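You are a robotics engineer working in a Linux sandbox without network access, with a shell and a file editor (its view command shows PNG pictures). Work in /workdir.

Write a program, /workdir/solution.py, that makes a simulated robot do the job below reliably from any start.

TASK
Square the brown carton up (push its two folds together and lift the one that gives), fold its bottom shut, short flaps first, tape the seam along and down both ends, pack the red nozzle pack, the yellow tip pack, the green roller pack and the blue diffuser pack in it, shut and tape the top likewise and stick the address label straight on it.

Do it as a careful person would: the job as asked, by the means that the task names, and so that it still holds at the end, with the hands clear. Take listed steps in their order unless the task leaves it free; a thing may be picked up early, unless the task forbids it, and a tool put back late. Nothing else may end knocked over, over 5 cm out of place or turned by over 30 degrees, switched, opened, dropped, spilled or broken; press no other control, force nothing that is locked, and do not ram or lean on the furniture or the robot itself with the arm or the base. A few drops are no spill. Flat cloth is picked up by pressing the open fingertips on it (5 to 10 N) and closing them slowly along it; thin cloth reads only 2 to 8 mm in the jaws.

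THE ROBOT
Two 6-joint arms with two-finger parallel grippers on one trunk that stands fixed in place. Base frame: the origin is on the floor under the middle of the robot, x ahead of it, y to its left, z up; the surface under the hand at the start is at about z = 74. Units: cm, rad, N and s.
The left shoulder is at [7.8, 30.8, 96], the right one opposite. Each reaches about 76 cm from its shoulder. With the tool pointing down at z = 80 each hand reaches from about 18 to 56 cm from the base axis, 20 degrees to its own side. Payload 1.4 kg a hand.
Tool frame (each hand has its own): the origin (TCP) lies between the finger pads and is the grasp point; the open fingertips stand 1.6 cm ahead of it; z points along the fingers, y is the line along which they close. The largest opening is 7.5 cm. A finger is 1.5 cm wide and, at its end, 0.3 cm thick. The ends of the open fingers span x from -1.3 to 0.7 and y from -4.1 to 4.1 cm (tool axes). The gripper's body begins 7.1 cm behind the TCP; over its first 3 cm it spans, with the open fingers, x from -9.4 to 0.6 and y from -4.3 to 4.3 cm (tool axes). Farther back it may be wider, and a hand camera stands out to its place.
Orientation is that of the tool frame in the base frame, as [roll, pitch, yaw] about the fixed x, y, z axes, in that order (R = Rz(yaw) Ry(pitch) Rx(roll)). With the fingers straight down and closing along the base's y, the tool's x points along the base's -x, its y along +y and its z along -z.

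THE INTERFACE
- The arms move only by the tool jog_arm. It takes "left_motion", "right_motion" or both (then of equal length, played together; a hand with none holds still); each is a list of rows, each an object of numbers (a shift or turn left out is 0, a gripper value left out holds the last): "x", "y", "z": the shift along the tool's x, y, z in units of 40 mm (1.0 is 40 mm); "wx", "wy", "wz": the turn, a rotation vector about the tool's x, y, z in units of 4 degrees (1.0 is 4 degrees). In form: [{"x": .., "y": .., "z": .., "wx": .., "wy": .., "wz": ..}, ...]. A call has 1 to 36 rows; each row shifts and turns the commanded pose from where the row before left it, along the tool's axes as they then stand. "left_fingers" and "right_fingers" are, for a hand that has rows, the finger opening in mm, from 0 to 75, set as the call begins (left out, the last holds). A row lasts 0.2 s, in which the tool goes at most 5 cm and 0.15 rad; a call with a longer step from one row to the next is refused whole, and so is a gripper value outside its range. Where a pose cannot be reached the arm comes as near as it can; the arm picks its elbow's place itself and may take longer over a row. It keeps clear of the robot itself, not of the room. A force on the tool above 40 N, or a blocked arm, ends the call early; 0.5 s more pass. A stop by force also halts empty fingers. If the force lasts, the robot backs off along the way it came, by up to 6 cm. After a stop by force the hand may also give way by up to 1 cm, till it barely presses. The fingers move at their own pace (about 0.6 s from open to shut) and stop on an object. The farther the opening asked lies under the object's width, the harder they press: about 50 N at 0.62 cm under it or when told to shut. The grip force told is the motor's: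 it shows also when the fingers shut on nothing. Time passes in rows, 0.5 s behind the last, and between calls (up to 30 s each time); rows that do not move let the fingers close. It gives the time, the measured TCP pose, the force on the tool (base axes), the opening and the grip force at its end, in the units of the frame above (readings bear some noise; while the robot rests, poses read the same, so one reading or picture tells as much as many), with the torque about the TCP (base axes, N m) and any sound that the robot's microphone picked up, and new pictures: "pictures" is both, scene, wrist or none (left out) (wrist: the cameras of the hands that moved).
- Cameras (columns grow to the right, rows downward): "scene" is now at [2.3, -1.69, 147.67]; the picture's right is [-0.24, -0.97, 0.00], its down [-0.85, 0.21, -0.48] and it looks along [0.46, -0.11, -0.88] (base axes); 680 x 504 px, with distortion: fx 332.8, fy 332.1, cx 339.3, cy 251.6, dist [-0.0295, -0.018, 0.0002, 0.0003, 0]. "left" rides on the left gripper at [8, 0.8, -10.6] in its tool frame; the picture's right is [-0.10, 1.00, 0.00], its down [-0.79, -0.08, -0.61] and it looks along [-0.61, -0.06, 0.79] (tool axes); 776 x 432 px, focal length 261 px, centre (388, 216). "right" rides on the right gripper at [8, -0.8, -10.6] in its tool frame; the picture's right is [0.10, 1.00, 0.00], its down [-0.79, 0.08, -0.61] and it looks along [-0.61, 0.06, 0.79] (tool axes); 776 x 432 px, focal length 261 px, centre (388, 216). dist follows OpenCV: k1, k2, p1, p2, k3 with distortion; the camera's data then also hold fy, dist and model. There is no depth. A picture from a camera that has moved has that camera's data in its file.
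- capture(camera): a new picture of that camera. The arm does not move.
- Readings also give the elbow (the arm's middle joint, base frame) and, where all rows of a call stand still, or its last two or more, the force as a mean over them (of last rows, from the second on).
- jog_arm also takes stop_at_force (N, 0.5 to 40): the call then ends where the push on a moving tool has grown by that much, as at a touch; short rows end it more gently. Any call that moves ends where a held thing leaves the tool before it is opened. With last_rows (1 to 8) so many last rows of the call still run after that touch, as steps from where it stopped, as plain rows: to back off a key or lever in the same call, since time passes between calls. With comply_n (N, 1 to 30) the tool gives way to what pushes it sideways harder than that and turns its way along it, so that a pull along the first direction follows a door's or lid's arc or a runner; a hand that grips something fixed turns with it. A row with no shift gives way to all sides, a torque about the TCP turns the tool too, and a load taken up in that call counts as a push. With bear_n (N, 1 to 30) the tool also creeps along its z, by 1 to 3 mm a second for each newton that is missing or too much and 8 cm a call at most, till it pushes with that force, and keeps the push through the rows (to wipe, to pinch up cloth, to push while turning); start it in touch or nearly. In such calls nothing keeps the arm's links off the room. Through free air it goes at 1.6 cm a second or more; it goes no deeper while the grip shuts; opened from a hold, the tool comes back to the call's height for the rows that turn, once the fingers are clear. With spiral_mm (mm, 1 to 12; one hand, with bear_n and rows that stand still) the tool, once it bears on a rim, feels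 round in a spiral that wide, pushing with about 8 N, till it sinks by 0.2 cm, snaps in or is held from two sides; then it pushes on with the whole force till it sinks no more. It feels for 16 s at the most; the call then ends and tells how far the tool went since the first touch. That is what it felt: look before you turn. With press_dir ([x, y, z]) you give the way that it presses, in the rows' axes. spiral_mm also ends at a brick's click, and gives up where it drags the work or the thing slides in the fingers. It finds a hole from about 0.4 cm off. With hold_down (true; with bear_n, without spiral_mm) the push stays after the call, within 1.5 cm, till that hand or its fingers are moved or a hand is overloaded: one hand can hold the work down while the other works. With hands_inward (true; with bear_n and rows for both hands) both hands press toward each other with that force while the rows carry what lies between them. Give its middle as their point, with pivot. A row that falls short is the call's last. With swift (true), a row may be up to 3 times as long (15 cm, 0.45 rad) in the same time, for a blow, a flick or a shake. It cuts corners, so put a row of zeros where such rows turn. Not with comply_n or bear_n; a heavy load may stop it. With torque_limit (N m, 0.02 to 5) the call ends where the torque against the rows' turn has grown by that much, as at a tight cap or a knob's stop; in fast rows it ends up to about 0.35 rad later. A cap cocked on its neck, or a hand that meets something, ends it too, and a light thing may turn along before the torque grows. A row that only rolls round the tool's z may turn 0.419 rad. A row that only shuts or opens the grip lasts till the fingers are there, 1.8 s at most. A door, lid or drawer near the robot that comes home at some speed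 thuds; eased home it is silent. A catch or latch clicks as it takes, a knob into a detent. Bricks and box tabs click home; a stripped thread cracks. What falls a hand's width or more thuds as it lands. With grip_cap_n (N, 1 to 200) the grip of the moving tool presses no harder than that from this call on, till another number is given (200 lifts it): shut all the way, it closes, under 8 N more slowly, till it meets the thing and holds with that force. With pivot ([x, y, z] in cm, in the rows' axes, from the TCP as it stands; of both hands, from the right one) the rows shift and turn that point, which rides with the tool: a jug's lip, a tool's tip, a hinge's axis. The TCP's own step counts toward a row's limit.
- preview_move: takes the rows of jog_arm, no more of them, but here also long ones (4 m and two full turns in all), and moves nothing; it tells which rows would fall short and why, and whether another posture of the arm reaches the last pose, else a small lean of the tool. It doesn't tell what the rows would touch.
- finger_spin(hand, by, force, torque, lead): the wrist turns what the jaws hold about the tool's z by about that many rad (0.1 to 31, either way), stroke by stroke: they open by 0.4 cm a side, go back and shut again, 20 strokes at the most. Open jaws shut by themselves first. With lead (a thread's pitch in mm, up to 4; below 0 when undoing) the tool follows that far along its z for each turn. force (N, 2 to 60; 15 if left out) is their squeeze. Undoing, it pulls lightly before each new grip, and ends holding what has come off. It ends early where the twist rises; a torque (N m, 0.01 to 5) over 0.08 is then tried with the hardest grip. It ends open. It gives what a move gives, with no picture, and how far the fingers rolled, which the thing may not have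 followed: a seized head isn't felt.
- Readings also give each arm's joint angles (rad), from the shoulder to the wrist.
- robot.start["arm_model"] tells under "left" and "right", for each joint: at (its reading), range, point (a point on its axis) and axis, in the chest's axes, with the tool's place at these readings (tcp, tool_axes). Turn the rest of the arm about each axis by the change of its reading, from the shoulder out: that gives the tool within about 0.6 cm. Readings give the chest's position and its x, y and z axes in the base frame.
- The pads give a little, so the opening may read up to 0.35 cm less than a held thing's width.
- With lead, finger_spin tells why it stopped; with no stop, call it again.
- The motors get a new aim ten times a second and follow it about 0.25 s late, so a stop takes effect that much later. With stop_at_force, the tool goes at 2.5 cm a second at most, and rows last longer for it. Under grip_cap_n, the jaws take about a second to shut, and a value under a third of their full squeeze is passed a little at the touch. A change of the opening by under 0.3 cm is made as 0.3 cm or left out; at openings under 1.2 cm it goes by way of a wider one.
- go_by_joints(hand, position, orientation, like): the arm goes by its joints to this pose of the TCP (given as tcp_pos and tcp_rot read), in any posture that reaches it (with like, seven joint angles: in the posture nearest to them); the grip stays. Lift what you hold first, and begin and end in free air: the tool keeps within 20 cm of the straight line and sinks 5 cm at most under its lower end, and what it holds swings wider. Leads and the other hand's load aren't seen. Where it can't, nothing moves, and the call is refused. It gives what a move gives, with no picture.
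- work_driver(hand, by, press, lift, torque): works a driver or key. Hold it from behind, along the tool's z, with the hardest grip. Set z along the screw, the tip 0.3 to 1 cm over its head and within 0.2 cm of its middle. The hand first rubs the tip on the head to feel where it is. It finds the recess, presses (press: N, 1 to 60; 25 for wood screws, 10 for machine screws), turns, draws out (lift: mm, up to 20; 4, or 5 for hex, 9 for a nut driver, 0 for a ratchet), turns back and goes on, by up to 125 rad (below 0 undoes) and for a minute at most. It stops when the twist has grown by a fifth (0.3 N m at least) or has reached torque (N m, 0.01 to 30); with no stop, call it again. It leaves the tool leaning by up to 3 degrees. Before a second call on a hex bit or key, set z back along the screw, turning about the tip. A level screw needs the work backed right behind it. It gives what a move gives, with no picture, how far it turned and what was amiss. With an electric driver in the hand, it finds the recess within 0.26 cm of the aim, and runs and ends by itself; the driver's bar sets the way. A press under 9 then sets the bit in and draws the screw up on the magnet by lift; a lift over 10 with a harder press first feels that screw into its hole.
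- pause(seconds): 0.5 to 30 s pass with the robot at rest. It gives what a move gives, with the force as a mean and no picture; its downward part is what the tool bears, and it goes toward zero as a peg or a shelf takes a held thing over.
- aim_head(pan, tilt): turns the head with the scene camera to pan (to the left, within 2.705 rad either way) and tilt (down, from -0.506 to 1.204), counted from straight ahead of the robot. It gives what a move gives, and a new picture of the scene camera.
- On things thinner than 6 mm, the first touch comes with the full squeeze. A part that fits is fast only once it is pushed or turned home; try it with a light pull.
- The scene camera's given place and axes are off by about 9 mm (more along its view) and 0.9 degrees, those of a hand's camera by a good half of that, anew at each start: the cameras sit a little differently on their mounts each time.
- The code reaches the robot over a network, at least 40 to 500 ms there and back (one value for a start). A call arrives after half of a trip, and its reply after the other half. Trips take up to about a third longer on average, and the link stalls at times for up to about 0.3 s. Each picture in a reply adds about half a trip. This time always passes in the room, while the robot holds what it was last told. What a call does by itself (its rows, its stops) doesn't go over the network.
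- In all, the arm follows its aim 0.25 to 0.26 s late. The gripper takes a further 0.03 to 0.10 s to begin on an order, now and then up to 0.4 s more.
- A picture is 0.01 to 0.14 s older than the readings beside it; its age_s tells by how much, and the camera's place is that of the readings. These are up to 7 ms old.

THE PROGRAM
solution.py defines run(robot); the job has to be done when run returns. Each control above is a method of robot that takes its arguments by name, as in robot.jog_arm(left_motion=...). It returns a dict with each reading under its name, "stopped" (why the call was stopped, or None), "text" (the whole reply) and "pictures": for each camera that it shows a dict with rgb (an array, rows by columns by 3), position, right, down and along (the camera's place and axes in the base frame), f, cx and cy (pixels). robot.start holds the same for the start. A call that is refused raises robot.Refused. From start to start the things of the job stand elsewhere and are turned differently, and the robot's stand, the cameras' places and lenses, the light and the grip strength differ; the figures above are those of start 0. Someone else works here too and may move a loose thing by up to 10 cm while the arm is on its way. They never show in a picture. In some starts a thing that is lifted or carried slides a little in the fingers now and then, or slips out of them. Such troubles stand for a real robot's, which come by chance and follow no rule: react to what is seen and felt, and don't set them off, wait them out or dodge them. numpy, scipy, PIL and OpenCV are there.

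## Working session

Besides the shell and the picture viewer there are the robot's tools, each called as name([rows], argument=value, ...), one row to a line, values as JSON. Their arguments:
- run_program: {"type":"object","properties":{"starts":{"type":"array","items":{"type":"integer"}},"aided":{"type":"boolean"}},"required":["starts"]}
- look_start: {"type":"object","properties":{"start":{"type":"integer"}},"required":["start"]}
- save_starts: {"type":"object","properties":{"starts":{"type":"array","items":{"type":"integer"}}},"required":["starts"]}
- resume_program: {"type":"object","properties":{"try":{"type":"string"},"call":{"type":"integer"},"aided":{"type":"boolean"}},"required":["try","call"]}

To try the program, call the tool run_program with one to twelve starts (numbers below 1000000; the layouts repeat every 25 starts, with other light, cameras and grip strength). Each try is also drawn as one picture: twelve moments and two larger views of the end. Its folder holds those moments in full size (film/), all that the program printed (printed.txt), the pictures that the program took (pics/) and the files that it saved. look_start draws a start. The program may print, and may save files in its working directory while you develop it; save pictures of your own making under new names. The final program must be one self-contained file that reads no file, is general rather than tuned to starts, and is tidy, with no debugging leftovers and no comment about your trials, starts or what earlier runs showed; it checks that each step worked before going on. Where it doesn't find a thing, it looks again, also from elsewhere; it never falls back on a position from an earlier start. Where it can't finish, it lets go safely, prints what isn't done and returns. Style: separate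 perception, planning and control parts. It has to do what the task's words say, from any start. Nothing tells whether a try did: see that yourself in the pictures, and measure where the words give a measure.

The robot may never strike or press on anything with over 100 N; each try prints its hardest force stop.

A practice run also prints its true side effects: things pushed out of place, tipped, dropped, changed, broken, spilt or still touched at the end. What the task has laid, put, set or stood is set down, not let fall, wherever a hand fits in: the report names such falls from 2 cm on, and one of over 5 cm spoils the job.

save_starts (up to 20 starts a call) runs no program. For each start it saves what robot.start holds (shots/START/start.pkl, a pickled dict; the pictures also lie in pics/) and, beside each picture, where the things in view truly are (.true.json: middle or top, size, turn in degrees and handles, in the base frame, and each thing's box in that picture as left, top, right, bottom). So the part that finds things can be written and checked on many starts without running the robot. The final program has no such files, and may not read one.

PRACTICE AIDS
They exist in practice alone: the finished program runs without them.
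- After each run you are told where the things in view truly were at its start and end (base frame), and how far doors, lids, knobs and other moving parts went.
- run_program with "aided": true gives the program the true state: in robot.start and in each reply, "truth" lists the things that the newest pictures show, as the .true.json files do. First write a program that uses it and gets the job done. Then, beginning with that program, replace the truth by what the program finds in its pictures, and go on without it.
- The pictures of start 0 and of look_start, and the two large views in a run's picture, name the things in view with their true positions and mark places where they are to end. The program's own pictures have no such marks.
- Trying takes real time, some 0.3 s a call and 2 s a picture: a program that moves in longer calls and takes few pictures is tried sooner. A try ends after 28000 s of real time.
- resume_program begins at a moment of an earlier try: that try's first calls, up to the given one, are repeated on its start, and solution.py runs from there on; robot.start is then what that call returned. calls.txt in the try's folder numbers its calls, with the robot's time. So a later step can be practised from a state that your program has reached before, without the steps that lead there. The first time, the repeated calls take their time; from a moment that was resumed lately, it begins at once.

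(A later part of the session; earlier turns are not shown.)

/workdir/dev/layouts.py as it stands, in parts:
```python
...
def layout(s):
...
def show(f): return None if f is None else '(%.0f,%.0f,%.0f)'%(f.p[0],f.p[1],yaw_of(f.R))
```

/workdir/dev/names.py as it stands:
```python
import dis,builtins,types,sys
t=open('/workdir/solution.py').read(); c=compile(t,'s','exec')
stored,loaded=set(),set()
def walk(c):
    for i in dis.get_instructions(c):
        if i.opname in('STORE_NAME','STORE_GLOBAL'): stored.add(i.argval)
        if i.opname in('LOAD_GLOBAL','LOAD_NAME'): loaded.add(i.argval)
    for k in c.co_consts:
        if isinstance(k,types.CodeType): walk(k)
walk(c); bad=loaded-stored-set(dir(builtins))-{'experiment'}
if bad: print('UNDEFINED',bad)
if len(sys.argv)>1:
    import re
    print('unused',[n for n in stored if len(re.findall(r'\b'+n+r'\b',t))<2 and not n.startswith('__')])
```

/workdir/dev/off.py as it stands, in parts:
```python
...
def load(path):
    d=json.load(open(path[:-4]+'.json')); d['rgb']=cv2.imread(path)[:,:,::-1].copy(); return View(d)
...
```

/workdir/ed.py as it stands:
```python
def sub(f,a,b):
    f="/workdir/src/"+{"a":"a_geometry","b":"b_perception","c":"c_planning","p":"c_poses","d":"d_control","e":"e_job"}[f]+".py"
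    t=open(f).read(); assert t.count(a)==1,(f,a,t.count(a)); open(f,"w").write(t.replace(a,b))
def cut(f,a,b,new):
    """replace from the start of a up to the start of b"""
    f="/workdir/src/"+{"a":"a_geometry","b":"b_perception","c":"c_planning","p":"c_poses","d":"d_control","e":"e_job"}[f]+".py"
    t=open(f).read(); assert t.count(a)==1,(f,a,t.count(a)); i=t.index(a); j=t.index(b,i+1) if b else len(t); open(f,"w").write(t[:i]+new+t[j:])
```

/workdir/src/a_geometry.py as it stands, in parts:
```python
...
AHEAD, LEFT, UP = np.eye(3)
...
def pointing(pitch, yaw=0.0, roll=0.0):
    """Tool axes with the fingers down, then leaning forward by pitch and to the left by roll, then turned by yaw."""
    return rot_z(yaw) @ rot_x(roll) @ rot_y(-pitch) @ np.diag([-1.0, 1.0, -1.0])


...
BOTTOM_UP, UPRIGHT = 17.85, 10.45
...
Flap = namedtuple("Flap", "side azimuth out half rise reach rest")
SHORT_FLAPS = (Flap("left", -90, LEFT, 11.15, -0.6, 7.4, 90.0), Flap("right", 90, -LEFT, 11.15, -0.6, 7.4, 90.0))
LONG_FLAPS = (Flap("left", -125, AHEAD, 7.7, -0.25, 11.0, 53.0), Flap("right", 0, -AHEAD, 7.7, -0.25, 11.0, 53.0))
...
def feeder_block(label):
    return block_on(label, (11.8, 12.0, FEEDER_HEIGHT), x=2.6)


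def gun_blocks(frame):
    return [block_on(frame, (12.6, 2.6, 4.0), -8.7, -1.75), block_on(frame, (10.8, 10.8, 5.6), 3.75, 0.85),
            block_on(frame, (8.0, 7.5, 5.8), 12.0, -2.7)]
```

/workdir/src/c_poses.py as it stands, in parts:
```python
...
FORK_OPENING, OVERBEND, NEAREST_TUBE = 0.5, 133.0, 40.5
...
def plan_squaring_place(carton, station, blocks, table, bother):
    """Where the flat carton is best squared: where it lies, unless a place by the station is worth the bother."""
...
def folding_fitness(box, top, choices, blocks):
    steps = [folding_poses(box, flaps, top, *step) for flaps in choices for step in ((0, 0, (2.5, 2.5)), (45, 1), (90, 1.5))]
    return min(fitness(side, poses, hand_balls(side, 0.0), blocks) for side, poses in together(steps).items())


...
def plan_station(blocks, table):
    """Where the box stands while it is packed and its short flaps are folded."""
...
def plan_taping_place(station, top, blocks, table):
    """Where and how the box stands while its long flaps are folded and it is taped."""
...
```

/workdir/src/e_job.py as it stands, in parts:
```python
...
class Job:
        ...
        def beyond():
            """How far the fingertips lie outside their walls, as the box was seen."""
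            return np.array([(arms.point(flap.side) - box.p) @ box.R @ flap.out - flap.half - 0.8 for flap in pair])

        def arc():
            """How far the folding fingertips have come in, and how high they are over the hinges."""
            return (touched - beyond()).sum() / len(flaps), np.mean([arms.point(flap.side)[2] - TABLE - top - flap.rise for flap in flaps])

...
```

```bash
cd /workdir; cat > tr.sh <<'E'
#!/bin/sh
# tr.sh run from_pattern nlines [width]
awk "/$2/{f=1} f" /workdir/runs/$1/trace.txt | grep -v "^    find_\(pack\|gun\|label\)" | sed -E 's/move<//; s/picture<scene<(find<)?//; s/^(#[0-9]+) [0-9]+ ([a-z_]+)(<[a-z_]+)?[a-z_<]*/\1 \2\3/; s/ misfit / m/; s/ seen / s/; s/ g0.0//g; s/\(the readings.*measured one//; s/; the commanded pose is now the measured one//' | head -$3 | cut -c1-${4:-170}
E
chmod +x tr.sh; for s in 0 7; do echo "-- $s"; ./tr.sh 095_start$s "attempt fold_long" 22 | tail -14; done; for s in 2 5; do echo "-- $s"; ./tr.sh 095_start$s "STEP 2" 40 | grep -v "find_carton\|PIC$" | sed -n 7,19p; done
```

```text
-- 0
    find_carton  [47.3 -8.3 56.7 89.9 90.  -3.9 -1.1] m0.03 s0.95
#93 travel<approach L[51.3 3.1 98.8] F[-6 2 -3] R[39.2 -17.6 98.4] F[1 1 0]
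#94 settle<approach L[51.3 2.9 98.5] F[0 1 0] R[38.9 -17.3 98.4] F[1 0 1]
#95 see_carton PIC
    find_carton  [47.2 -8.4 56.8 90.1 90.1 -5.1  0. ] m0.03 s0.94
#96 lead_flaps<fold_long_flaps L[49.3 0.5 98.1] F[2 0 0] R[40.8 -15.3 98.7] F[-3 -2 -2]
#97 lead_flaps<fold_long_flaps L[48.3 -0.9 97.9] F[-2 8 -1] R[41.5 -14.1 97.9] F[-5 -6 0] | fB=13 | bB=15
#98 lead_flaps<fold_long_flaps L[47.7 -1.8 97.2] F[2 8 2] R[41.2 -14.1 94.6] F[-7 -9 0] | C=[43.1 -14.2 86.6],-31,t90 | fB=7 | bB=33 | bT=4
#99 lead_flaps<fold_long_flaps L[47. -1.9 96. ] F[1 7 4] R[42.3 -13.7 93.7] F[-8 -8 1] | C=[44.1 -13.5 86.6],-27,t90 | bB=56
#100 lead_flaps<fold_long_flaps L[46.8 -1.9 94.5] F[3 4 4] R[43.6 -13.3 93. ] F[-4 -7 7] | C=[45.1 -13.1 86.6],-25,t90 | fB=12 | bB=77 | bT=8
#101 lead_flaps<fold_long_flaps L[46.8 -1.9 93.5] F[-2 5 5] R[43.8 -13. 93. ] F[-8 -6 8] | bB=90 | th=90 | fT=-3
#102 lead_flaps<fold_long_flaps L[46.7 -1.8 93.4] F[4 3 10] R[43.8 -13.1 92.9] F[-5 -6 12]
#103 pause<lead_flaps
#104 lead_flaps<fold_long_flaps L[49.6 0.6 98.5] F[0 0 1] R[40.5 -15.5 98.2] F[2 1 0] | C=[46.8 -9.3 86.6],-22,t90 | bB=48 | fB=2 | bT=1
-- 7
#99 see_carton PIC
    find_carton  [44.8 -8.5 61.8 92.  92.  -2.   0.5] m0.01 s0.93
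#100 travel<approach L[47.9 3.1 98.8] F[-1 0 0] R[37.4 -18.5 98.7] F[0 0 1]
#101 settle<approach L[47.5 3.2 98. ] F[1 0 1] R[37.3 -18. 98.4] F[1 -1 0]
#102 settle<approach L[47.7 3.2 98.3] F[-1 0 0]
#103 see_carton PIC
    find_carton  [44.9 -8.6 62.3 90.1 90.  -2.5 -3. ] m0.03 s0.95
#104 lead_flaps<fold_long_flaps L[46.2 0.6 98.5] F[-4 3 -1] R[38.6 -15.8 98.7] F[-3 -2 -1]
#105 lead_flaps<fold_long_flaps L[45.2 -1.2 98.3] F[1 5 2] R[39.2 -14.7 97.8] F[0 -5 2] | fB=13 | bB=16
#106 lead_flaps<fold_long_flaps L[44.6 -2.1 97.2] F[4 6 5] R[39.4 -14.2 95. ] F[-5 -8 1] | C=[41.5 -14.2 86.6],-26,t90 | fB=10 | bB=40 | bT=6
#107 lead_flaps<fold_long_flaps L[43.6 -2.5 95.5] F[6 3 5] R[40.2 -14.2 93.3] F[-6 -7 4] | C=[41.9 -13.4 86.6],-22,t90 | bB=66
#108 lead_flaps<fold_long_flaps L[43.1 -2.6 93.4] F[0 3 5] R[41.2 -13.9 92.7] F[-6 -8 9] | C=[42.5 -13.1 86.6],-25,t90 | fB=16 | bB=90 | lB=90 | th=92
#109 lead_flaps<fold_long_flaps L[43.1 -2.6 93.4] F[1 4 6] R[41.2 -13.9 92.7] F[-7 -7 9]
#110 lead_flaps<fold_long_flaps L[43.1 -2.6 93.3] F[2 4 10] R[41.2 -13.9 92.6] F[-3 -5 13]
-- 2
#76 carry_tube<roll_box L[32.5 -7.9 92.1] F[1 1 1] g2.6 | bB=-7 | th=87
#77 carry_tube<roll_box L[33.4 -8.3 94.3] F[1 -1 1] g0.3 | C=[41.8 -10.3 74.6],-88,t5 | bB=-24
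#78 carry_tube<roll_box L[48.4 -1.2 98.1] F[-2 1 0] g0.3 | C=[33.8 -3. 86.5],-89,t84 | bB=-6 | th=82
#79 carry_tube<roll_box L[49.7 -0.9 96.7] F[-8 2 -2] g0.3 | C=[34.1 -2.7 86.8],-89,t89
#80 grip<carry_tube L[49.6 -0.7 96.3] F[1 0 0] g7.5
#81 carry_tube<roll_box L[49.3 1.3 104.2] F[2 -1 -1] g7.5
    top_face  open
=== STEP 3 folding its bottom shut at call 83
--- attempt fold_short_flaps at call 83
#84 travel<approach L[43.2 13.2 97.2] F[1 0 0] R[42. -19.1 97. ] F[-4 0 -2]
#85 settle<approach L[43. 13.4 97.1] F[0 1 0] g7.0 R[42.3 -19. 97.2] F[2 0 1] g7.0
#87 pinch_short_flaps<fold_short_flaps L[42. 3.9 93.3] F[-2 3 5] g7.0 R[42.6 -9.7 92.6] F[0 -3 6] g7.0 | C=[29.9 0.7 86.6],-45,t90 | rB=12 | bB=-17 | lB=7 | fB=-4 | th=38
#88 pinch_short_flaps<fold_short_flaps L[42.1 6.7 100. ] F[-1 0 -2] g7.0 R[42.4 -12.6 99.3] F[1 1 -2] g7.0 | C=[30.5 0.9 88.5],-47,t75 | bB=-14 | rB=1 | lB=2 | th=67
-- 5
#88 carry_tube<roll_box L[33.9 4.5 90.3] F[0 1 -3] g2.5
#89 carry_tube<roll_box L[35.1 3.9 93.4] F[0 -1 1] g0.3 | bB=-20 | fT=4
#90 carry_tube<roll_box L[49. -0.2 98.8] F[-4 1 0] g0.3 | bB=-1 | th=76
#91 carry_tube<roll_box L[50. -0.2 97.7] F[-5 2 -1] g0.3
#92 grip<carry_tube L[49.8 0.3 96.5] F[-1 0 0] g7.5 | bB=-5
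#93 carry_tube<roll_box L[49.2 2.4 104.2] F[-3 1 -3] g7.5
#94 see_carton PIC | C=[34.4 -1.2 86.6],-87,t90
    top_face  open
=== STEP 3 folding its bottom shut at call 95
--- attempt fold_short_flaps at call 95
#96 travel<approach L[43.6 14.7 97.2] F[-2 -1 -1] R[41.8 -18.1 97.2] F[1 1 0]
#97 settle<approach L[43.5 14.7 97.2] F[0 -1 0] g7.0 R[41.8 -17.6 97.2] F[-1 -1 0] g7.0
#99 pinch_short_flaps<fold_short_flaps L[42.8 5.2 91.9] F[0 2 4] g7.0 R[43.5 -7.6 92.9] F[2 0 4] g7.0 | C=[37.1 -1.8 86.6],-20,t90 | fB=-3 | lB=5 | th=21 | rB=6 | fT=-0
```

```bash
cd /workdir; grep -n "def finger_edge" -B6 -A8 src/a_geometry.py; grep -n "^def pointing" -A12 src/a_geometry.py;  sed -n 150,163p src/c_poses.py; ls dev | tr '\n' ' '; for s in 0 2 5 7; do python3 - <<E
import pickle
L=pickle.load(open('runs/095_start$s/log.pkl','rb')); o=[]
for e in L:
    th=[t['now'] for t in e[3].get('truth') or [] if 'left wall' in t['name']]
    if th and th[0]>60: o.append('%s:%.0f'%(e[2].replace('move<','').replace('picture<scene<','')[:6],th[0]))
print(' '.join(o[:22]))
E
done
```

```text
93-
94-
95-TIP = vec(0.0, 0.0, 1.6)
96-FINGER_THICKNESS, FULL_OPENING = 0.3, 7.5
97-
98-
99:def finger_edge(sign, opening=0.0):
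100-    """The outer edge of one fingertip, in tool axes."""
101-    return TIP + LEFT * sign * (opening / 2 + FINGER_THICKNESS)
102-
103-
104-def placing(point, R, offset=TIP):
105-    """The tool pose that puts a point of the hand (offset, in tool axes) on a point of the room."""
106-    return Pose(point - R @ offset, R)
107-
78:def pointing(pitch, yaw=0.0, roll=0.0):
79-    """Tool axes with the fingers down, then leaning forward by pitch and to the left by roll, then turned by yaw."""
80-    return rot_z(yaw) @ rot_x(roll) @ rot_y(-pitch) @ np.diag([-1.0, 1.0, -1.0])
81-
82-
83-def tool_axes(z, x):
84-    """Tool axes with the fingers along z and the camera's side towards x."""
85-    z = unit(z)
86-    x = unit(x - z * np.dot(x, z))
87-    return np.column_stack([x, np.cross(z, x), z])
88-
89-
90-def leaning(azimuth, lean, camera):
# --- Squeezing the box between two fingertips; a frame then stands for the point between them ---

Hold = namedtuple("Hold", "pitch lean")
LEVEL_HOLDS = tuple(Hold(pitch, lean) for pitch in range(-30, 100, 10) for lean in (24, 30, 40, 50, 60))
ROLLING_HOLDS = tuple(Hold(pitch, lean) for pitch in range(50, 95, 5) for lean in (35, 45, 55))
LIGHT_SQUEEZE, FIRM_SQUEEZE, STAND_OFF = 5.5, 8.0, 2.8


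def squeeze_pose(side, frame, hold, gap=0.0, force=0.0):
    forward, inward = rot_y(-hold.pitch), INWARD[side] * LEFT
    R = tool_axes(forward @ -UP * cos(hold.lean) + inward * sin(hold.lean), forward @ -AHEAD)
    point = frame.p - frame.R @ inward * (HALF_LENGTH + gap)
    pose = placing(point, frame.R @ R, finger_edge(INWARD[side]))
    return bearing(side, pose, (point, frame.R @ inward * force + 0.5 * UP)) if force else pose
cam.py col.py ctl0.py dry.sh drysim.py e1.py e10.py e11.py e12.py e13.py e14.py e15.py e16.py e17.py e18.py e19.py e2.py e20.py e21.py e22.py e23.py e24.py e25.py e26.py e27.py e28.py e29.py e3.py e30.py e31.py e32.py e4.py e5.py e6.py e7.py e8.py e9.py flat.py force.py kin.py lag.py last.py layouts.py lib.py lib2.py list.py names.py off.py p5.py reach1.py reach2.py reach3.py reach4.py reach5.py reach6.py reach7.py reach8.py rig.py roller.py s_clamp.py s_fold.py s_label.py s_pack.py s_pinch.py s_roll.py s_roll2.py s_tape.py survey.py t1.py t10.py t2.py t20.py t3.py t4.py t5.py t6.py t7.py t8.py t9.py t_aside.py t_cap.py t_face.py t_face2.py t_far.py t_fold.py t_g.py t_h.py t_h2.py t_nip.py t_nip2.py t_p.py t_p2.py t_pinch.py t_roll.py t_roll2.py t_roller.py t_scan.py t_strip.py t_tape_rule.py t_tmp.py top.py walls.py wrap.py x1.py x2.py x20.py x21.py x3.py x4.py x_anchor.py xt.py bend_o:134 pause<:134 bend_o:91 find<s:91 find<s:91 travel:91 travel:91 settle:91 find<s:91 carry_:91 carry_:91 carry_:88 carry_:87 carry_:87 grip<c:86 carry_:86 find<s:86 roll_b:86 travel:86 settle:86 find<s:86 pinch_:88
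bend_o:133 pause<:133 bend_o:90 find<s:90 find<s:90 travel:90 travel:90 settle:90 find<s:90 carry_:88 carry_:87 carry_:84 carry_:82 carry_:82 grip<c:82 carry_:82 find<s:82 roll_b:82 travel:82 settle:82 find<s:82 pinch_:67
bend_o:134 pause<:134 bend_o:91 find<s:91 find<s:91 travel:91 travel:91 settle:91 find<s:91 carry_:91 carry_:91 carry_:88 carry_:76 carry_:77 grip<c:77 carry_:77 find<s:77 roll_b:77 travel:77 settle:77 find<s:77
bend_o:134 pause<:134 bend_o:91 find<s:91 find<s:91 travel:91 travel:91 settle:91 find<s:91 carry_:91 carry_:91 carry_:90 carry_:88 carry_:88 grip<c:88 carry_:88 find<s:88 roll_b:88 travel:88 settle:88 find<s:88 pinch_:88
```

```bash
cd /workdir; cat > /tmp/e6.py <<'E'
from ed import sub,cut
sub('p','''    return pointing(np.interp(angle, (60, 130), (40 if flap in SHORT_FLAPS else 45, 24)), flap.azimuth)''',
'''    """The hand lies low enough that the fingertips meet the flap, and not the fingers' slippery backs."""
    return pointing(np.interp(angle, (15, 60, 130), (flap.pitch, 42, 24)), flap.azimuth)''')
sub('a','"side azimuth out','"side azimuth pitch out')
sub('a','Flap("left", -90, LEFT','Flap("left", -90, 60, LEFT'); sub('a','Flap("right", 90, -LEFT','Flap("right", 90, 60, -LEFT')
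sub('a','Flap("left", -125, AHEAD','Flap("left", -125, 48, AHEAD'); sub('a','Flap("right", 0, -AHEAD','Flap("right", 0, 60, -AHEAD')
sub('e','touched = np.clip(beyond(), -1.0, 1.5)','touched = np.clip(beyond(), -1.5, 1.5) * (beyond().sum() > -1.5)')
sub('e','arc()[0] > 3.5','arc()[0] > 4.3')
sub('p','0.5, 133.0, 40.5','0.5, 141.0, 40.5')
sub('e','117, 122, 128, OVERBEND','117, 122, 128, 134, OVERBEND')
sub('e','((120, 15), (105, 15)','((130, 15), (120, 15), (105, 15)')
E
python3 /tmp/e6.py; cd dev; cat > t_tmp.py <<'E'
from layouts import *
for n in range(0,25):
    L=layout(n); blocks=[L['leaflet'],feeder_block(L['label'])]; st=plan_station(blocks,L['table'])
    if not st: print(n,None); continue
    tp=[plan_taping_place(st,top,blocks,L['table']) for top in (BOTTOM_UP,)]
    sq=plan_squaring_place(L['carton'],st,blocks+gun_blocks(L['gun']),L['table'],0.06)
    print(n,show(st),[p and show(p) for p in tp],'%.2f %.2f'%(folding_fitness(st,BOTTOM_UP,[SHORT_FLAPS],blocks),folding_fitness(tp[0],BOTTOM_UP,[LONG_FLAPS],blocks) if tp[0] else 0),sq and show(sq),end=' | ' if n%2==0 else '\n')
E
python3 t_tmp.py; cd ..; ./mkdev.py 4
```

```text
0 (43,-4,0) ['(47,-8,54)'] 0.15 0.15 (45,-11,-3) | 1 (44,-3,0) ['(47,-6,54)'] 0.15 0.15 (44,-10,-3)
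2 (42,-4,0) ['(44,-8,58)'] 0.15 0.15 (44,-5,-3) | 3 (42,-4,0) ['(44,-8,58)'] 0.15 0.15 (44,-11,-3)
4 (40,-4,0) ['(41,-8,58)'] 0.15 0.15 (44,-11,-3) | 5 (42,-4,0) ['(46,-8,58)'] 0.15 0.15 (43,-13,-6)
6 (45,-2,0) ['(48,-4,54)'] 0.15 0.15 (45,-9,-3) | 7 (41,-4,0) ['(47,-9,54)'] 0.15 0.15 (41,-9,-3)
8 (44,-3,0) ['(47,-6,54)'] 0.15 0.15 (44,-10,-3) | 9 (43,-5,0) ['(47,-8,54)'] 0.15 0.15 (43,-12,-3)
10 (42,-4,0) ['(44,-8,58)'] 0.15 0.15 (44,-11,9) | 11 (39,-4,0) ['(41,-10,58)'] 0.15 0.15 (41,-9,-15)
12 (44,-3,0) ['(47,-6,54)'] 0.15 0.15 (44,-10,-3) | 13 (42,-4,0) ['(44,-8,58)'] 0.15 0.15 (44,-7,-3)
14 (42,-4,0) ['(46,-8,58)'] 0.15 0.15 (44,-11,-3) | 15 (38,-4,0) ['(40,-8,58)'] 0.15 0.15 (42,-13,9)
16 (47,0,0) ['(48,-3,54)'] 0.15 0.15 (47,-7,-3) | 17 (43,-4,0) ['(47,-8,54)'] 0.15 0.15 (45,-11,-3)
18 (44,-3,0) ['(47,-6,54)'] 0.15 0.15 (44,-6,-3) | 19 (42,-4,0) ['(47,-8,54)'] 0.15 0.15 (44,-1,-3)
20 (44,-3,0) ['(48,-3,54)'] 0.15 0.15 (44,-10,-3) | 21 (42,-4,0) ['(44,-8,58)'] 0.15 0.15 (44,-11,-3)
22 (42,-4,0) ['(41,-8,58)'] 0.15 0.15 (44,-9,-3) | 23 (42,-4,0) ['(44,-8,58)'] 0.15 0.15 (44,-11,-3)
24 (42,-4,0) ['(44,-8,58)'] 0.15 0.15 (44,-5,-3) | 
```

run_program(starts=[2,5], aided=true)

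```text
start 2: the program ran to its end; ended at 316 s after 135 calls; force stops 0; side effects: none; picture: runs/096_start2/film.png
truly, at the start (base frame, cm): brown carton middle [45.6, -16.2, 74.2], turned -69.0 degrees; red nozzle pack middle [37.4, 7.6, 75.5], turned -107.0 degrees; brown carton inside top [41.5, -17.8, 81.8], turned -69.0 degrees; yellow tip pack middle [46.6, 3.6, 75.4], turned 39.0 degrees; green roller pack middle [45.5, 16.4, 75.6], turned -167.0 degrees; blue diffuser pack middle [56.9, 10.3, 75.5], turned -8.0 degrees; address label middle [67.9, 3.1, 81.5], turned -77.0 degrees; brown carton left bottom flap middle [36.4, -16.0, 74.8], turned to 0.0 degrees (shut 90.0, open 0.0); brown carton front bottom flap middle [37.4, -19.4, 74.2], turned to 0.0 degrees (shut 90.0, open 0.0); brown carton left wall middle [44.3, -12.9, 74.8], turned to 2.0 degrees (shut 90.0, open 0.0); brown carton back bottom flap middle [42.8, -33.4, 75.1], turned to 0.0 degrees (shut 90.0, open 0.0); brown carton back wall middle [51.1, -30.1, 75.1], turned to 178.0 degrees (shut 90.0, open 0.0); brown carton left top flap middle [52.3, -9.8, 74.8], turned to 0.0 degrees (shut 90.0, open 0.0); brown carton front top flap middle [53.9, -13.0, 74.2], turned to 0.0 degrees (shut 90.0, open 0.0); brown carton back top flap middle [59.4, -26.9, 75.1], turned to 0.0 degrees (shut 90.0, open 0.0)
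truly, at the end (base frame, cm): brown carton middle [27.5, 13.0, 86.4], turned -23.0 degrees; red nozzle pack middle [41.2, 37.3, 75.5], turned -86.0 degrees; brown carton inside top [30.0, 19.0, 92.3], turned -23.0 degrees; green roller pack middle [50.9, 38.2, 75.6], turned 93.0 degrees; blue diffuser pack middle [35.1, 28.3, 75.5], turned -42.0 degrees; address label middle [67.9, 3.1, 81.5], turned -77.0 degrees; brown carton left bottom flap middle [21.4, 21.5, 96.2], turned to -0.0 degrees (shut 90.0, open 0.0); brown carton left wall middle [22.0, 23.1, 87.9], turned to 72.7 degrees (shut 90.0, open 0.0); brown carton back bottom flap middle [36.6, 23.2, 98.2], turned to -6.4 degrees (shut 90.0, open 0.0); brown carton left top flap middle [22.7, 24.7, 79.6], turned to -0.0 degrees (shut 90.0, open 0.0); brown carton back wall middle [37.1, 24.5, 89.4], turned to 107.3 degrees (shut 90.0, open 0.0); brown carton back top flap middle [37.9, 26.2, 80.7], turned to -0.6 degrees (shut 90.0, open 0.0); brown carton front bottom flap middle [26.7, 11.2, 95.1], turned to -1.2 degrees (shut 90.0, open 0.0); brown carton front top flap middle [28.2, 14.7, 77.7], turned to 0.9 degrees (shut 90.0, open 0.0); brown carton right bottom flap middle [41.8, 12.8, 96.2], turned to 1.3 degrees (shut 90.0, open 0.0); brown carton right wall middle [42.6, 14.3, 87.9], turned to 72.7 degrees (shut 90.0, open 0.0)
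truly, parts that move: brown carton left bottom flap turns from 90 (shut) to 0 (open) degrees: 0 at the start, -0.4 to 7.5 on the way, -0 at the end; brown carton front bottom flap turns from 90 (shut) to 0 (open) degrees: 0 at the start, -5.1 to 1.3 on the way, -1.2 at the end; brown carton left wall turns from 90 (shut) to 0 (open) degrees: 2 at the start, 2 to 135 on the way, 72.7 at the end; brown carton back bottom flap turns from 90 (shut) to 0 (open) degrees: 0 at the start, -19 to 0.3 on the way, -6.4 at the end; brown carton back wall turns from 90 (shut) to 0 (open) degrees: 178 at the start, 45 to 178 on the way, 107.3 at the end; brown carton left top flap turns from 90 (shut) to 0 (open) degrees: 0 at the start, 0 to 0 on the way, -0 at the end; brown carton front top flap turns from 90 (shut) to 0 (open) degrees: 0 at the start, 0 to 1.2 on the way, 0.9 at the end; brown carton back top flap turns from 90 (shut) to 0 (open) degrees: 0 at the start, -4.3 to 0 on the way, -0.6 at the end
FAILED folding its bottom shut: the carton is not seen as it should be | 315 s, 135 calls, 50 pics | ['the carton has moved @ approach < lead_flaps', 'the carton is not seen as it should be @ see_carton < approach', 'the carton is not seen as it should be @ see_carton < approach', 'the carton is not seen as it should be @ see_carton < approach']

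start 5: the program ran to its end; ended at 431 s after 199 calls; force stops 0; side effects: none; picture: runs/096_start5/film.png
truly, at the start (base frame, cm): brown carton middle [43.0, -13.4, 74.2], turned -96.0 degrees; red nozzle pack middle [39.0, 21.1, 75.5], turned -96.0 degrees; brown carton inside top [38.5, -13.0, 81.8], turned -96.0 degrees; yellow tip pack middle [34.0, 10.4, 75.4], turned -117.0 degrees; green roller pack middle [51.1, 8.7, 75.6], turned 92.0 degrees; blue diffuser pack middle [47.7, 25.8, 75.5], turned -115.0 degrees; address label middle [67.2, 13.6, 81.5], turned -99.0 degrees; brown carton left bottom flap middle [34.9, -9.1, 74.8], turned to 0.0 degrees (shut 90.0, open 0.0); brown carton front bottom flap middle [34.1, -12.5, 74.2], turned to 0.0 degrees (shut 90.0, open 0.0); brown carton left wall middle [43.3, -9.9, 74.8], turned to 2.0 degrees (shut 90.0, open 0.0); brown carton back bottom flap middle [32.7, -27.5, 75.1], turned to 0.0 degrees (shut 90.0, open 0.0); brown carton back wall middle [41.5, -28.3, 75.1], turned to 178.0 degrees (shut 90.0, open 0.0); brown carton left top flap middle [51.8, -10.7, 74.8], turned to 0.0 degrees (shut 90.0, open 0.0); brown carton front top flap middle [51.8, -14.3, 74.2], turned to 0.0 degrees (shut 90.0, open 0.0); brown carton back top flap middle [50.4, -29.2, 75.1], turned to 0.0 degrees (shut 90.0, open 0.0); red tape gun middle [56.8, -42.5, 76.9], turned 15.0 degrees
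truly, at the end (base frame, cm): brown carton middle [32.8, 0.7, 86.6], turned -39.0 degrees; red nozzle pack middle [58.2, 37.2, 75.5], turned -174.0 degrees; brown carton inside top [37.5, 6.7, 91.1], turned -39.0 degrees; yellow tip pack middle [40.8, 38.2, 75.4], turned 96.0 degrees; green roller pack middle [55.6, 28.2, 75.6], turned -85.0 degrees; blue diffuser pack middle [48.1, 39.6, 75.5], turned -86.0 degrees; address label middle [67.2, 13.6, 81.5], turned -99.0 degrees; brown carton left bottom flap middle [30.7, 11.5, 95.1], turned to -0.3 degrees (shut 90.0, open 0.0); brown carton left wall middle [30.8, 11.5, 86.6], turned to 67.4 degrees (shut 90.0, open 0.0); brown carton left top flap middle [30.8, 11.5, 78.2], turned to -0.1 degrees (shut 90.0, open 0.0)
truly, parts that move: brown carton left bottom flap turns from 90 (shut) to 0 (open) degrees: 0 at the start, -0.3 to 3.8 on the way, -0.3 at the end; brown carton front bottom flap turns from 90 (shut) to 0 (open) degrees: 0 at the start, -1.7 to 1.2 on the way, 1.2 at the end; brown carton left wall turns from 90 (shut) to 0 (open) degrees: 2 at the start, 2 to 135 on the way, 67.4 at the end; brown carton back bottom flap turns from 90 (shut) to 0 (open) degrees: 0 at the start, -24.9 to 0 on the way, -9.2 at the end; brown carton back wall turns from 90 (shut) to 0 (open) degrees: 178 at the start, 45 to 178 on the way, 113.1 at the end; brown carton left top flap turns from 90 (shut) to 0 (open) degrees: 0 at the start, -0.1 to 0 on the way, -0.1 at the end; brown carton front top flap turns from 90 (shut) to 0 (open) degrees: 0 at the start, -0.1 to 0.1 on the way, 0.1 at the end; brown carton back top flap turns from 90 (shut) to 0 (open) degrees: 0 at the start, -2.7 to 0 on the way, -1.4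 at the end
FAILED folding its bottom shut: the carton is out of reach | 431 s, 199 calls, 65 pics | ['the blue pack has moved @ see_pack_below < take_pack', 'the carton has moved @ approach < carry_tube', 'the box has not rolled @ roll_box < stand_bottom_up', 'the carton has moved @ approach < lead_flaps', 'the carton has moved @ approach < carry_tube', 'the carton is out of reach @ approach < lead_flaps', 'the carton is out of reach @ approach < lead_flaps']
```

```bash
cd /workdir; for s in 2 5; do echo "-- $s"; ./tr.sh 096_start$s "bend_over" 200 | grep "| \|TROUBLE\|STEP\|HEARD\|find_roller\|taped" | head -44 | sed -E 's/ F\[[^]]*\]//g' | cut -c1-150; done
```

```text
-- 2
#67 bend_over<open_out L[42.1 7.1 75.6] R[43. -11.5 86.4] g0.6 | th=135
#69 bend_over<open_out R[42.7 -30.9 92.6] g0.6 | th=92
#70 see_carton PIC | rB=-0 | rT=-0
=== STEP 2 standing it bottom up at call 70
#77 carry_tube<roll_box L[32.9 -7.1 91.6] g2.5 | bB=-4 | th=89
#78 carry_tube<roll_box L[33.5 -7.4 93.5] g0.4 | bB=-19
#79 carry_tube<roll_box L[47.9 -0.5 97.2] g0.3 | bB=-6 | th=85
#83 see_carton PIC | C=[34.1 -1.8 86.6],-89,t90
=== STEP 3 folding its bottom shut at call 84
#88 pinch_short_flaps<fold_short_flaps L[41.3 4.4 93.7] g7.1 R[43. -8.5 93.1] g7.0 | C=[30.2 1.5 86.6],-43,t90 | rB=10 | bB=-11 | lB=8 | fB=-5 | th=32
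#89 pinch_short_flaps<fold_short_flaps L[41.3 7.4 100.2] g7.0 R[42.8 -11.6 99.8] g7.0 | C=[29.6 2.6 88.7],-47,t74 | rB=1 | lB=1 | th=62 | fB=-1 | bT=
#91 travel<approach L[36.9 21.9 98.2] g7.0 R[43.3 -9. 90.6] | C=[27.9 14.3 87.5],-29,t79 | th=50
TROUBLE the carton has moved @ approach < lead_flaps
#98 travel<park L[20. 49.9 98. ] g7.0 R[20.2 -50. 98. ] | C=[27.5 13. 86.4],-23,t78 | th=73 | bB=-6
TROUBLE the carton is not sas it should be @ see_carton < approach
TROUBLE the carton is not sas it should be @ see_carton < approach
TROUBLE the carton is not sas it should be @ see_carton < approach
-- 5
#89 bend_over<open_out L[44.5 18.5 75.2] R[44.8 -0.9 85.4] g0.6 | th=135
#91 bend_over<open_out R[43.9 -20.2 91.5] g0.6 | th=92
#92 see_carton PIC | C=[45. 2. 74.2],-88,t0 | rB=0 | rT=-0
=== STEP 2 standing it bottom up at call 92
TROUBLE the carton has moved @ approach < carry_tube
TROUBLE the box has not rolled @ roll_box < stand_bottom_up
#115 carry_tube<roll_box L[36.1 4.2 94.3] g0.3 | C=[45.2 1.5 75. ],-86,t5 | bB=-25
#116 carry_tube<roll_box L[50. -1.3 100.4] g0.3 | C=[36.7 -1.1 86. ],-87,t78 | bB=-3 | th=77
#117 carry_tube<roll_box L[50.3 -1.3 98.2] g0.3 | C=[34.9 -0.8 86.7],-87,t90
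#118 grip<carry_tube L[49.6 -0.6 96.7] g7.5 | bB=-6
=== STEP 3 folding its bottom shut at call 121
#125 pinch_short_flaps<fold_short_flaps L[43.4 5.9 93.6] g7.0 R[41.7 -8.2 92.4] g7.0 | C=[31.1 1.8 86.6],-40,t90 | bB=-20 | rB=5 | th=37
#126 pinch_short_flaps<fold_short_flaps L[43.8 8.7 100.2] g7.0 R[41.4 -11.2 99.1] g7.0 | C=[32.3 -0.2 88.5],-44,t80 | bB=-14 | rB=1 | th=75
#128 travel<approach L[43. 20.5 97.8] g7.0 R[40.6 -11.1 90.5] | C=[31.1 1.6 86.6],-51,t90 | bB=-8
TROUBLE the carton has moved @ approach < lead_flaps
TROUBLE the carton has moved @ approach < carry_tube
#150 carry_tube<shift_box L[34.4 -4. 96.7] g0.3 | C=[33.7 -1.7 86.7],-85,t90 | th=83
#157 pinch_short_flaps<fold_short_flaps L[40. 5.3 94. ] g7.1 R[41.8 -8.3 92.4] g7.0 | C=[29.8 -1.1 86.6],-26,t90 | rB=5 | bB=-18 | lB=3 | th=34
#158 pinch_short_flaps<fold_short_flaps L[39.8 8.3 100.6] g7.0 R[42. -11.3 99. ] g7.0 | C=[31.9 -1. 87.3],-32,t75 | bB=-10 | rB=1 | lB=-0 | th=68
TROUBLE the carton is out of reach @ approach < lead_flaps
#162 travel<park L[22.1 49.5 98.4] g7.0 R[20. -49.9 97.9] g7.0 | C=[32.5 3.1 86.6],-41,t90
#176 carry_tube<shift_box L[36.3 -0.2 96.7] g0.3 | C=[32.3 2.7 86.6],-38,t90
#177 carry_tube<shift_box L[34.5 -3.9 96.8] g0.3 | C=[33.7 1.3 86.7],-85,t90 | th=84
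#186 carry_tube<shift_box L[33.8 1.5 96.6] g0.3 | C=[33.3 1.2 86.6],-80,t90
#187 carry_tube<shift_box L[34.4 -3.8 96.8] g0.3 | C=[34. -3.9 86.7],-85,t90
#194 pinch_short_flaps<fold_short_flaps L[40.3 3.1 94. ] g7.0 R[42.1 -10.4 92.3] g7.0 | C=[30.2 -3.2 86.6],-26,t90 | rB=6 | bB=-18 | lB=4 | th=33
#195 pinch_short_flaps<fold_short_flaps L[39.9 6. 100.5] g7.0 R[42.4 -13.3 99. ] g7.0 | C=[31.3 -2.2 86.4],-32,t78 | bB=-10 | rB=1 | lB=-0 | th=65
#196 see_carton PIC | C=[30.9 -2.1 86.5],-36,t80
TROUBLE the carton is out of reach @ approach < lead_flaps
#198 travel<park L[23. 49.2 98.8] g7.0 R[21.2 -49.8 98.1] | C=[32.8 0.7 86.6],-39,t90
```

```bash
cd /workdir; wc -l src/*.py; grep -n "def " src/e_job.py | head -100
```

```text
   310 src/a_geometry.py
   456 src/b_perception.py
   132 src/c_planning.py
   545 src/c_poses.py
   164 src/d_control.py
   744 src/e_job.py
  2351 total
6:    def __init__(self, arms, box):
10:    def gun(self):
15:    def place(self):
18:    def correct(self, offset):
22:    def go(self, along, height, lean, force=(0.0, 0.0), learn=(0.6, 0.0, 0.0)):
31:    def __init__(self, robot):
40:    def park(self, *sides):
43:    def look_round(self):
55:    def see_things(self):
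64:    def see_carton(self, form=None, near=None):
73:    def approach(self, goals, fingers=None):
83:    def free_hands(self, tries=3):
105:    def attempt(self, step, *arguments, tries=4):
119:    def drag(self, frames, presses, force):
124:        def hands(frame, before, offsets):
136:    def see_pack_below(self, side, name):
143:    def take_pack(self, side, name, pick):
165:    def put_pack(self, place):
174:    def clear_away(self, needed):
179:        def in_the_way(name):
184:        def moves(names):
209:    def pull_pack(self, name, frames, presses):
225:    def square_up(self):
236:    def make_room(self, bother):
250:    def see_tube(self):
256:    def open_out(self):
261:        def hands(gap, left_height, right_height):
265:        def tips():
268:        def apart():
287:    def bend_again(self):
295:    def bend_over(self, carton, braced, giving, start):
297:        def hands(angle, radius=SHORT_WALL, effort=1.0):
311:    def carry_tube(self, way):
326:    def squeeze_along(self, frames, holds, easing=()):
330:        def hands(frame, gap, effort=0.0):
341:    def shift_box(self, goal, distance=2.0, angle=6.0):
356:    def roll_box(self, plan, roll, form, face, behind=0.0):
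375:    def roll_squeezed(self, grip, ahead, *outcome):
379:        def plan():
386:    def stand_bottom_up(self):
391:    def lay_over(self):
394:    def stand_upright(self):
399:    def taping_place(self, top):
402:    def pinch_short_flaps(self, top):
421:    def fold_short_flaps(self, top):
429:    def fold_long_flaps(self, top):
433:    def lead_flaps(self, flaps, top):
438:        def beyond():
442:        def arc():
468:    def fold(self, top):
474:    def see_gun(self):
478:    def reach_for_gun(self, over, opening):
487:    def tow_gun(self, frames, tow):
504:    def take_gun(self):
519:    def put_gun(self):
529:    def lift_left_hand(self):
532:    def see_shut_box(self, top):
540:    def tape(self, top):
565:    def hold_flaps(self, top):
575:    def tape_first_end(self, roller, top):
593:    def tape_seam(self, roller, top):
598:        def roll(*steps):
628:    def tape_second_end(self, roller, top):
645:    def return_gun(self):
658:    def pack(self, name):
672:    def lower_pack(self, way):
683:    def stick_label(self):
716:    def steps(self):
733:def run(robot):
```

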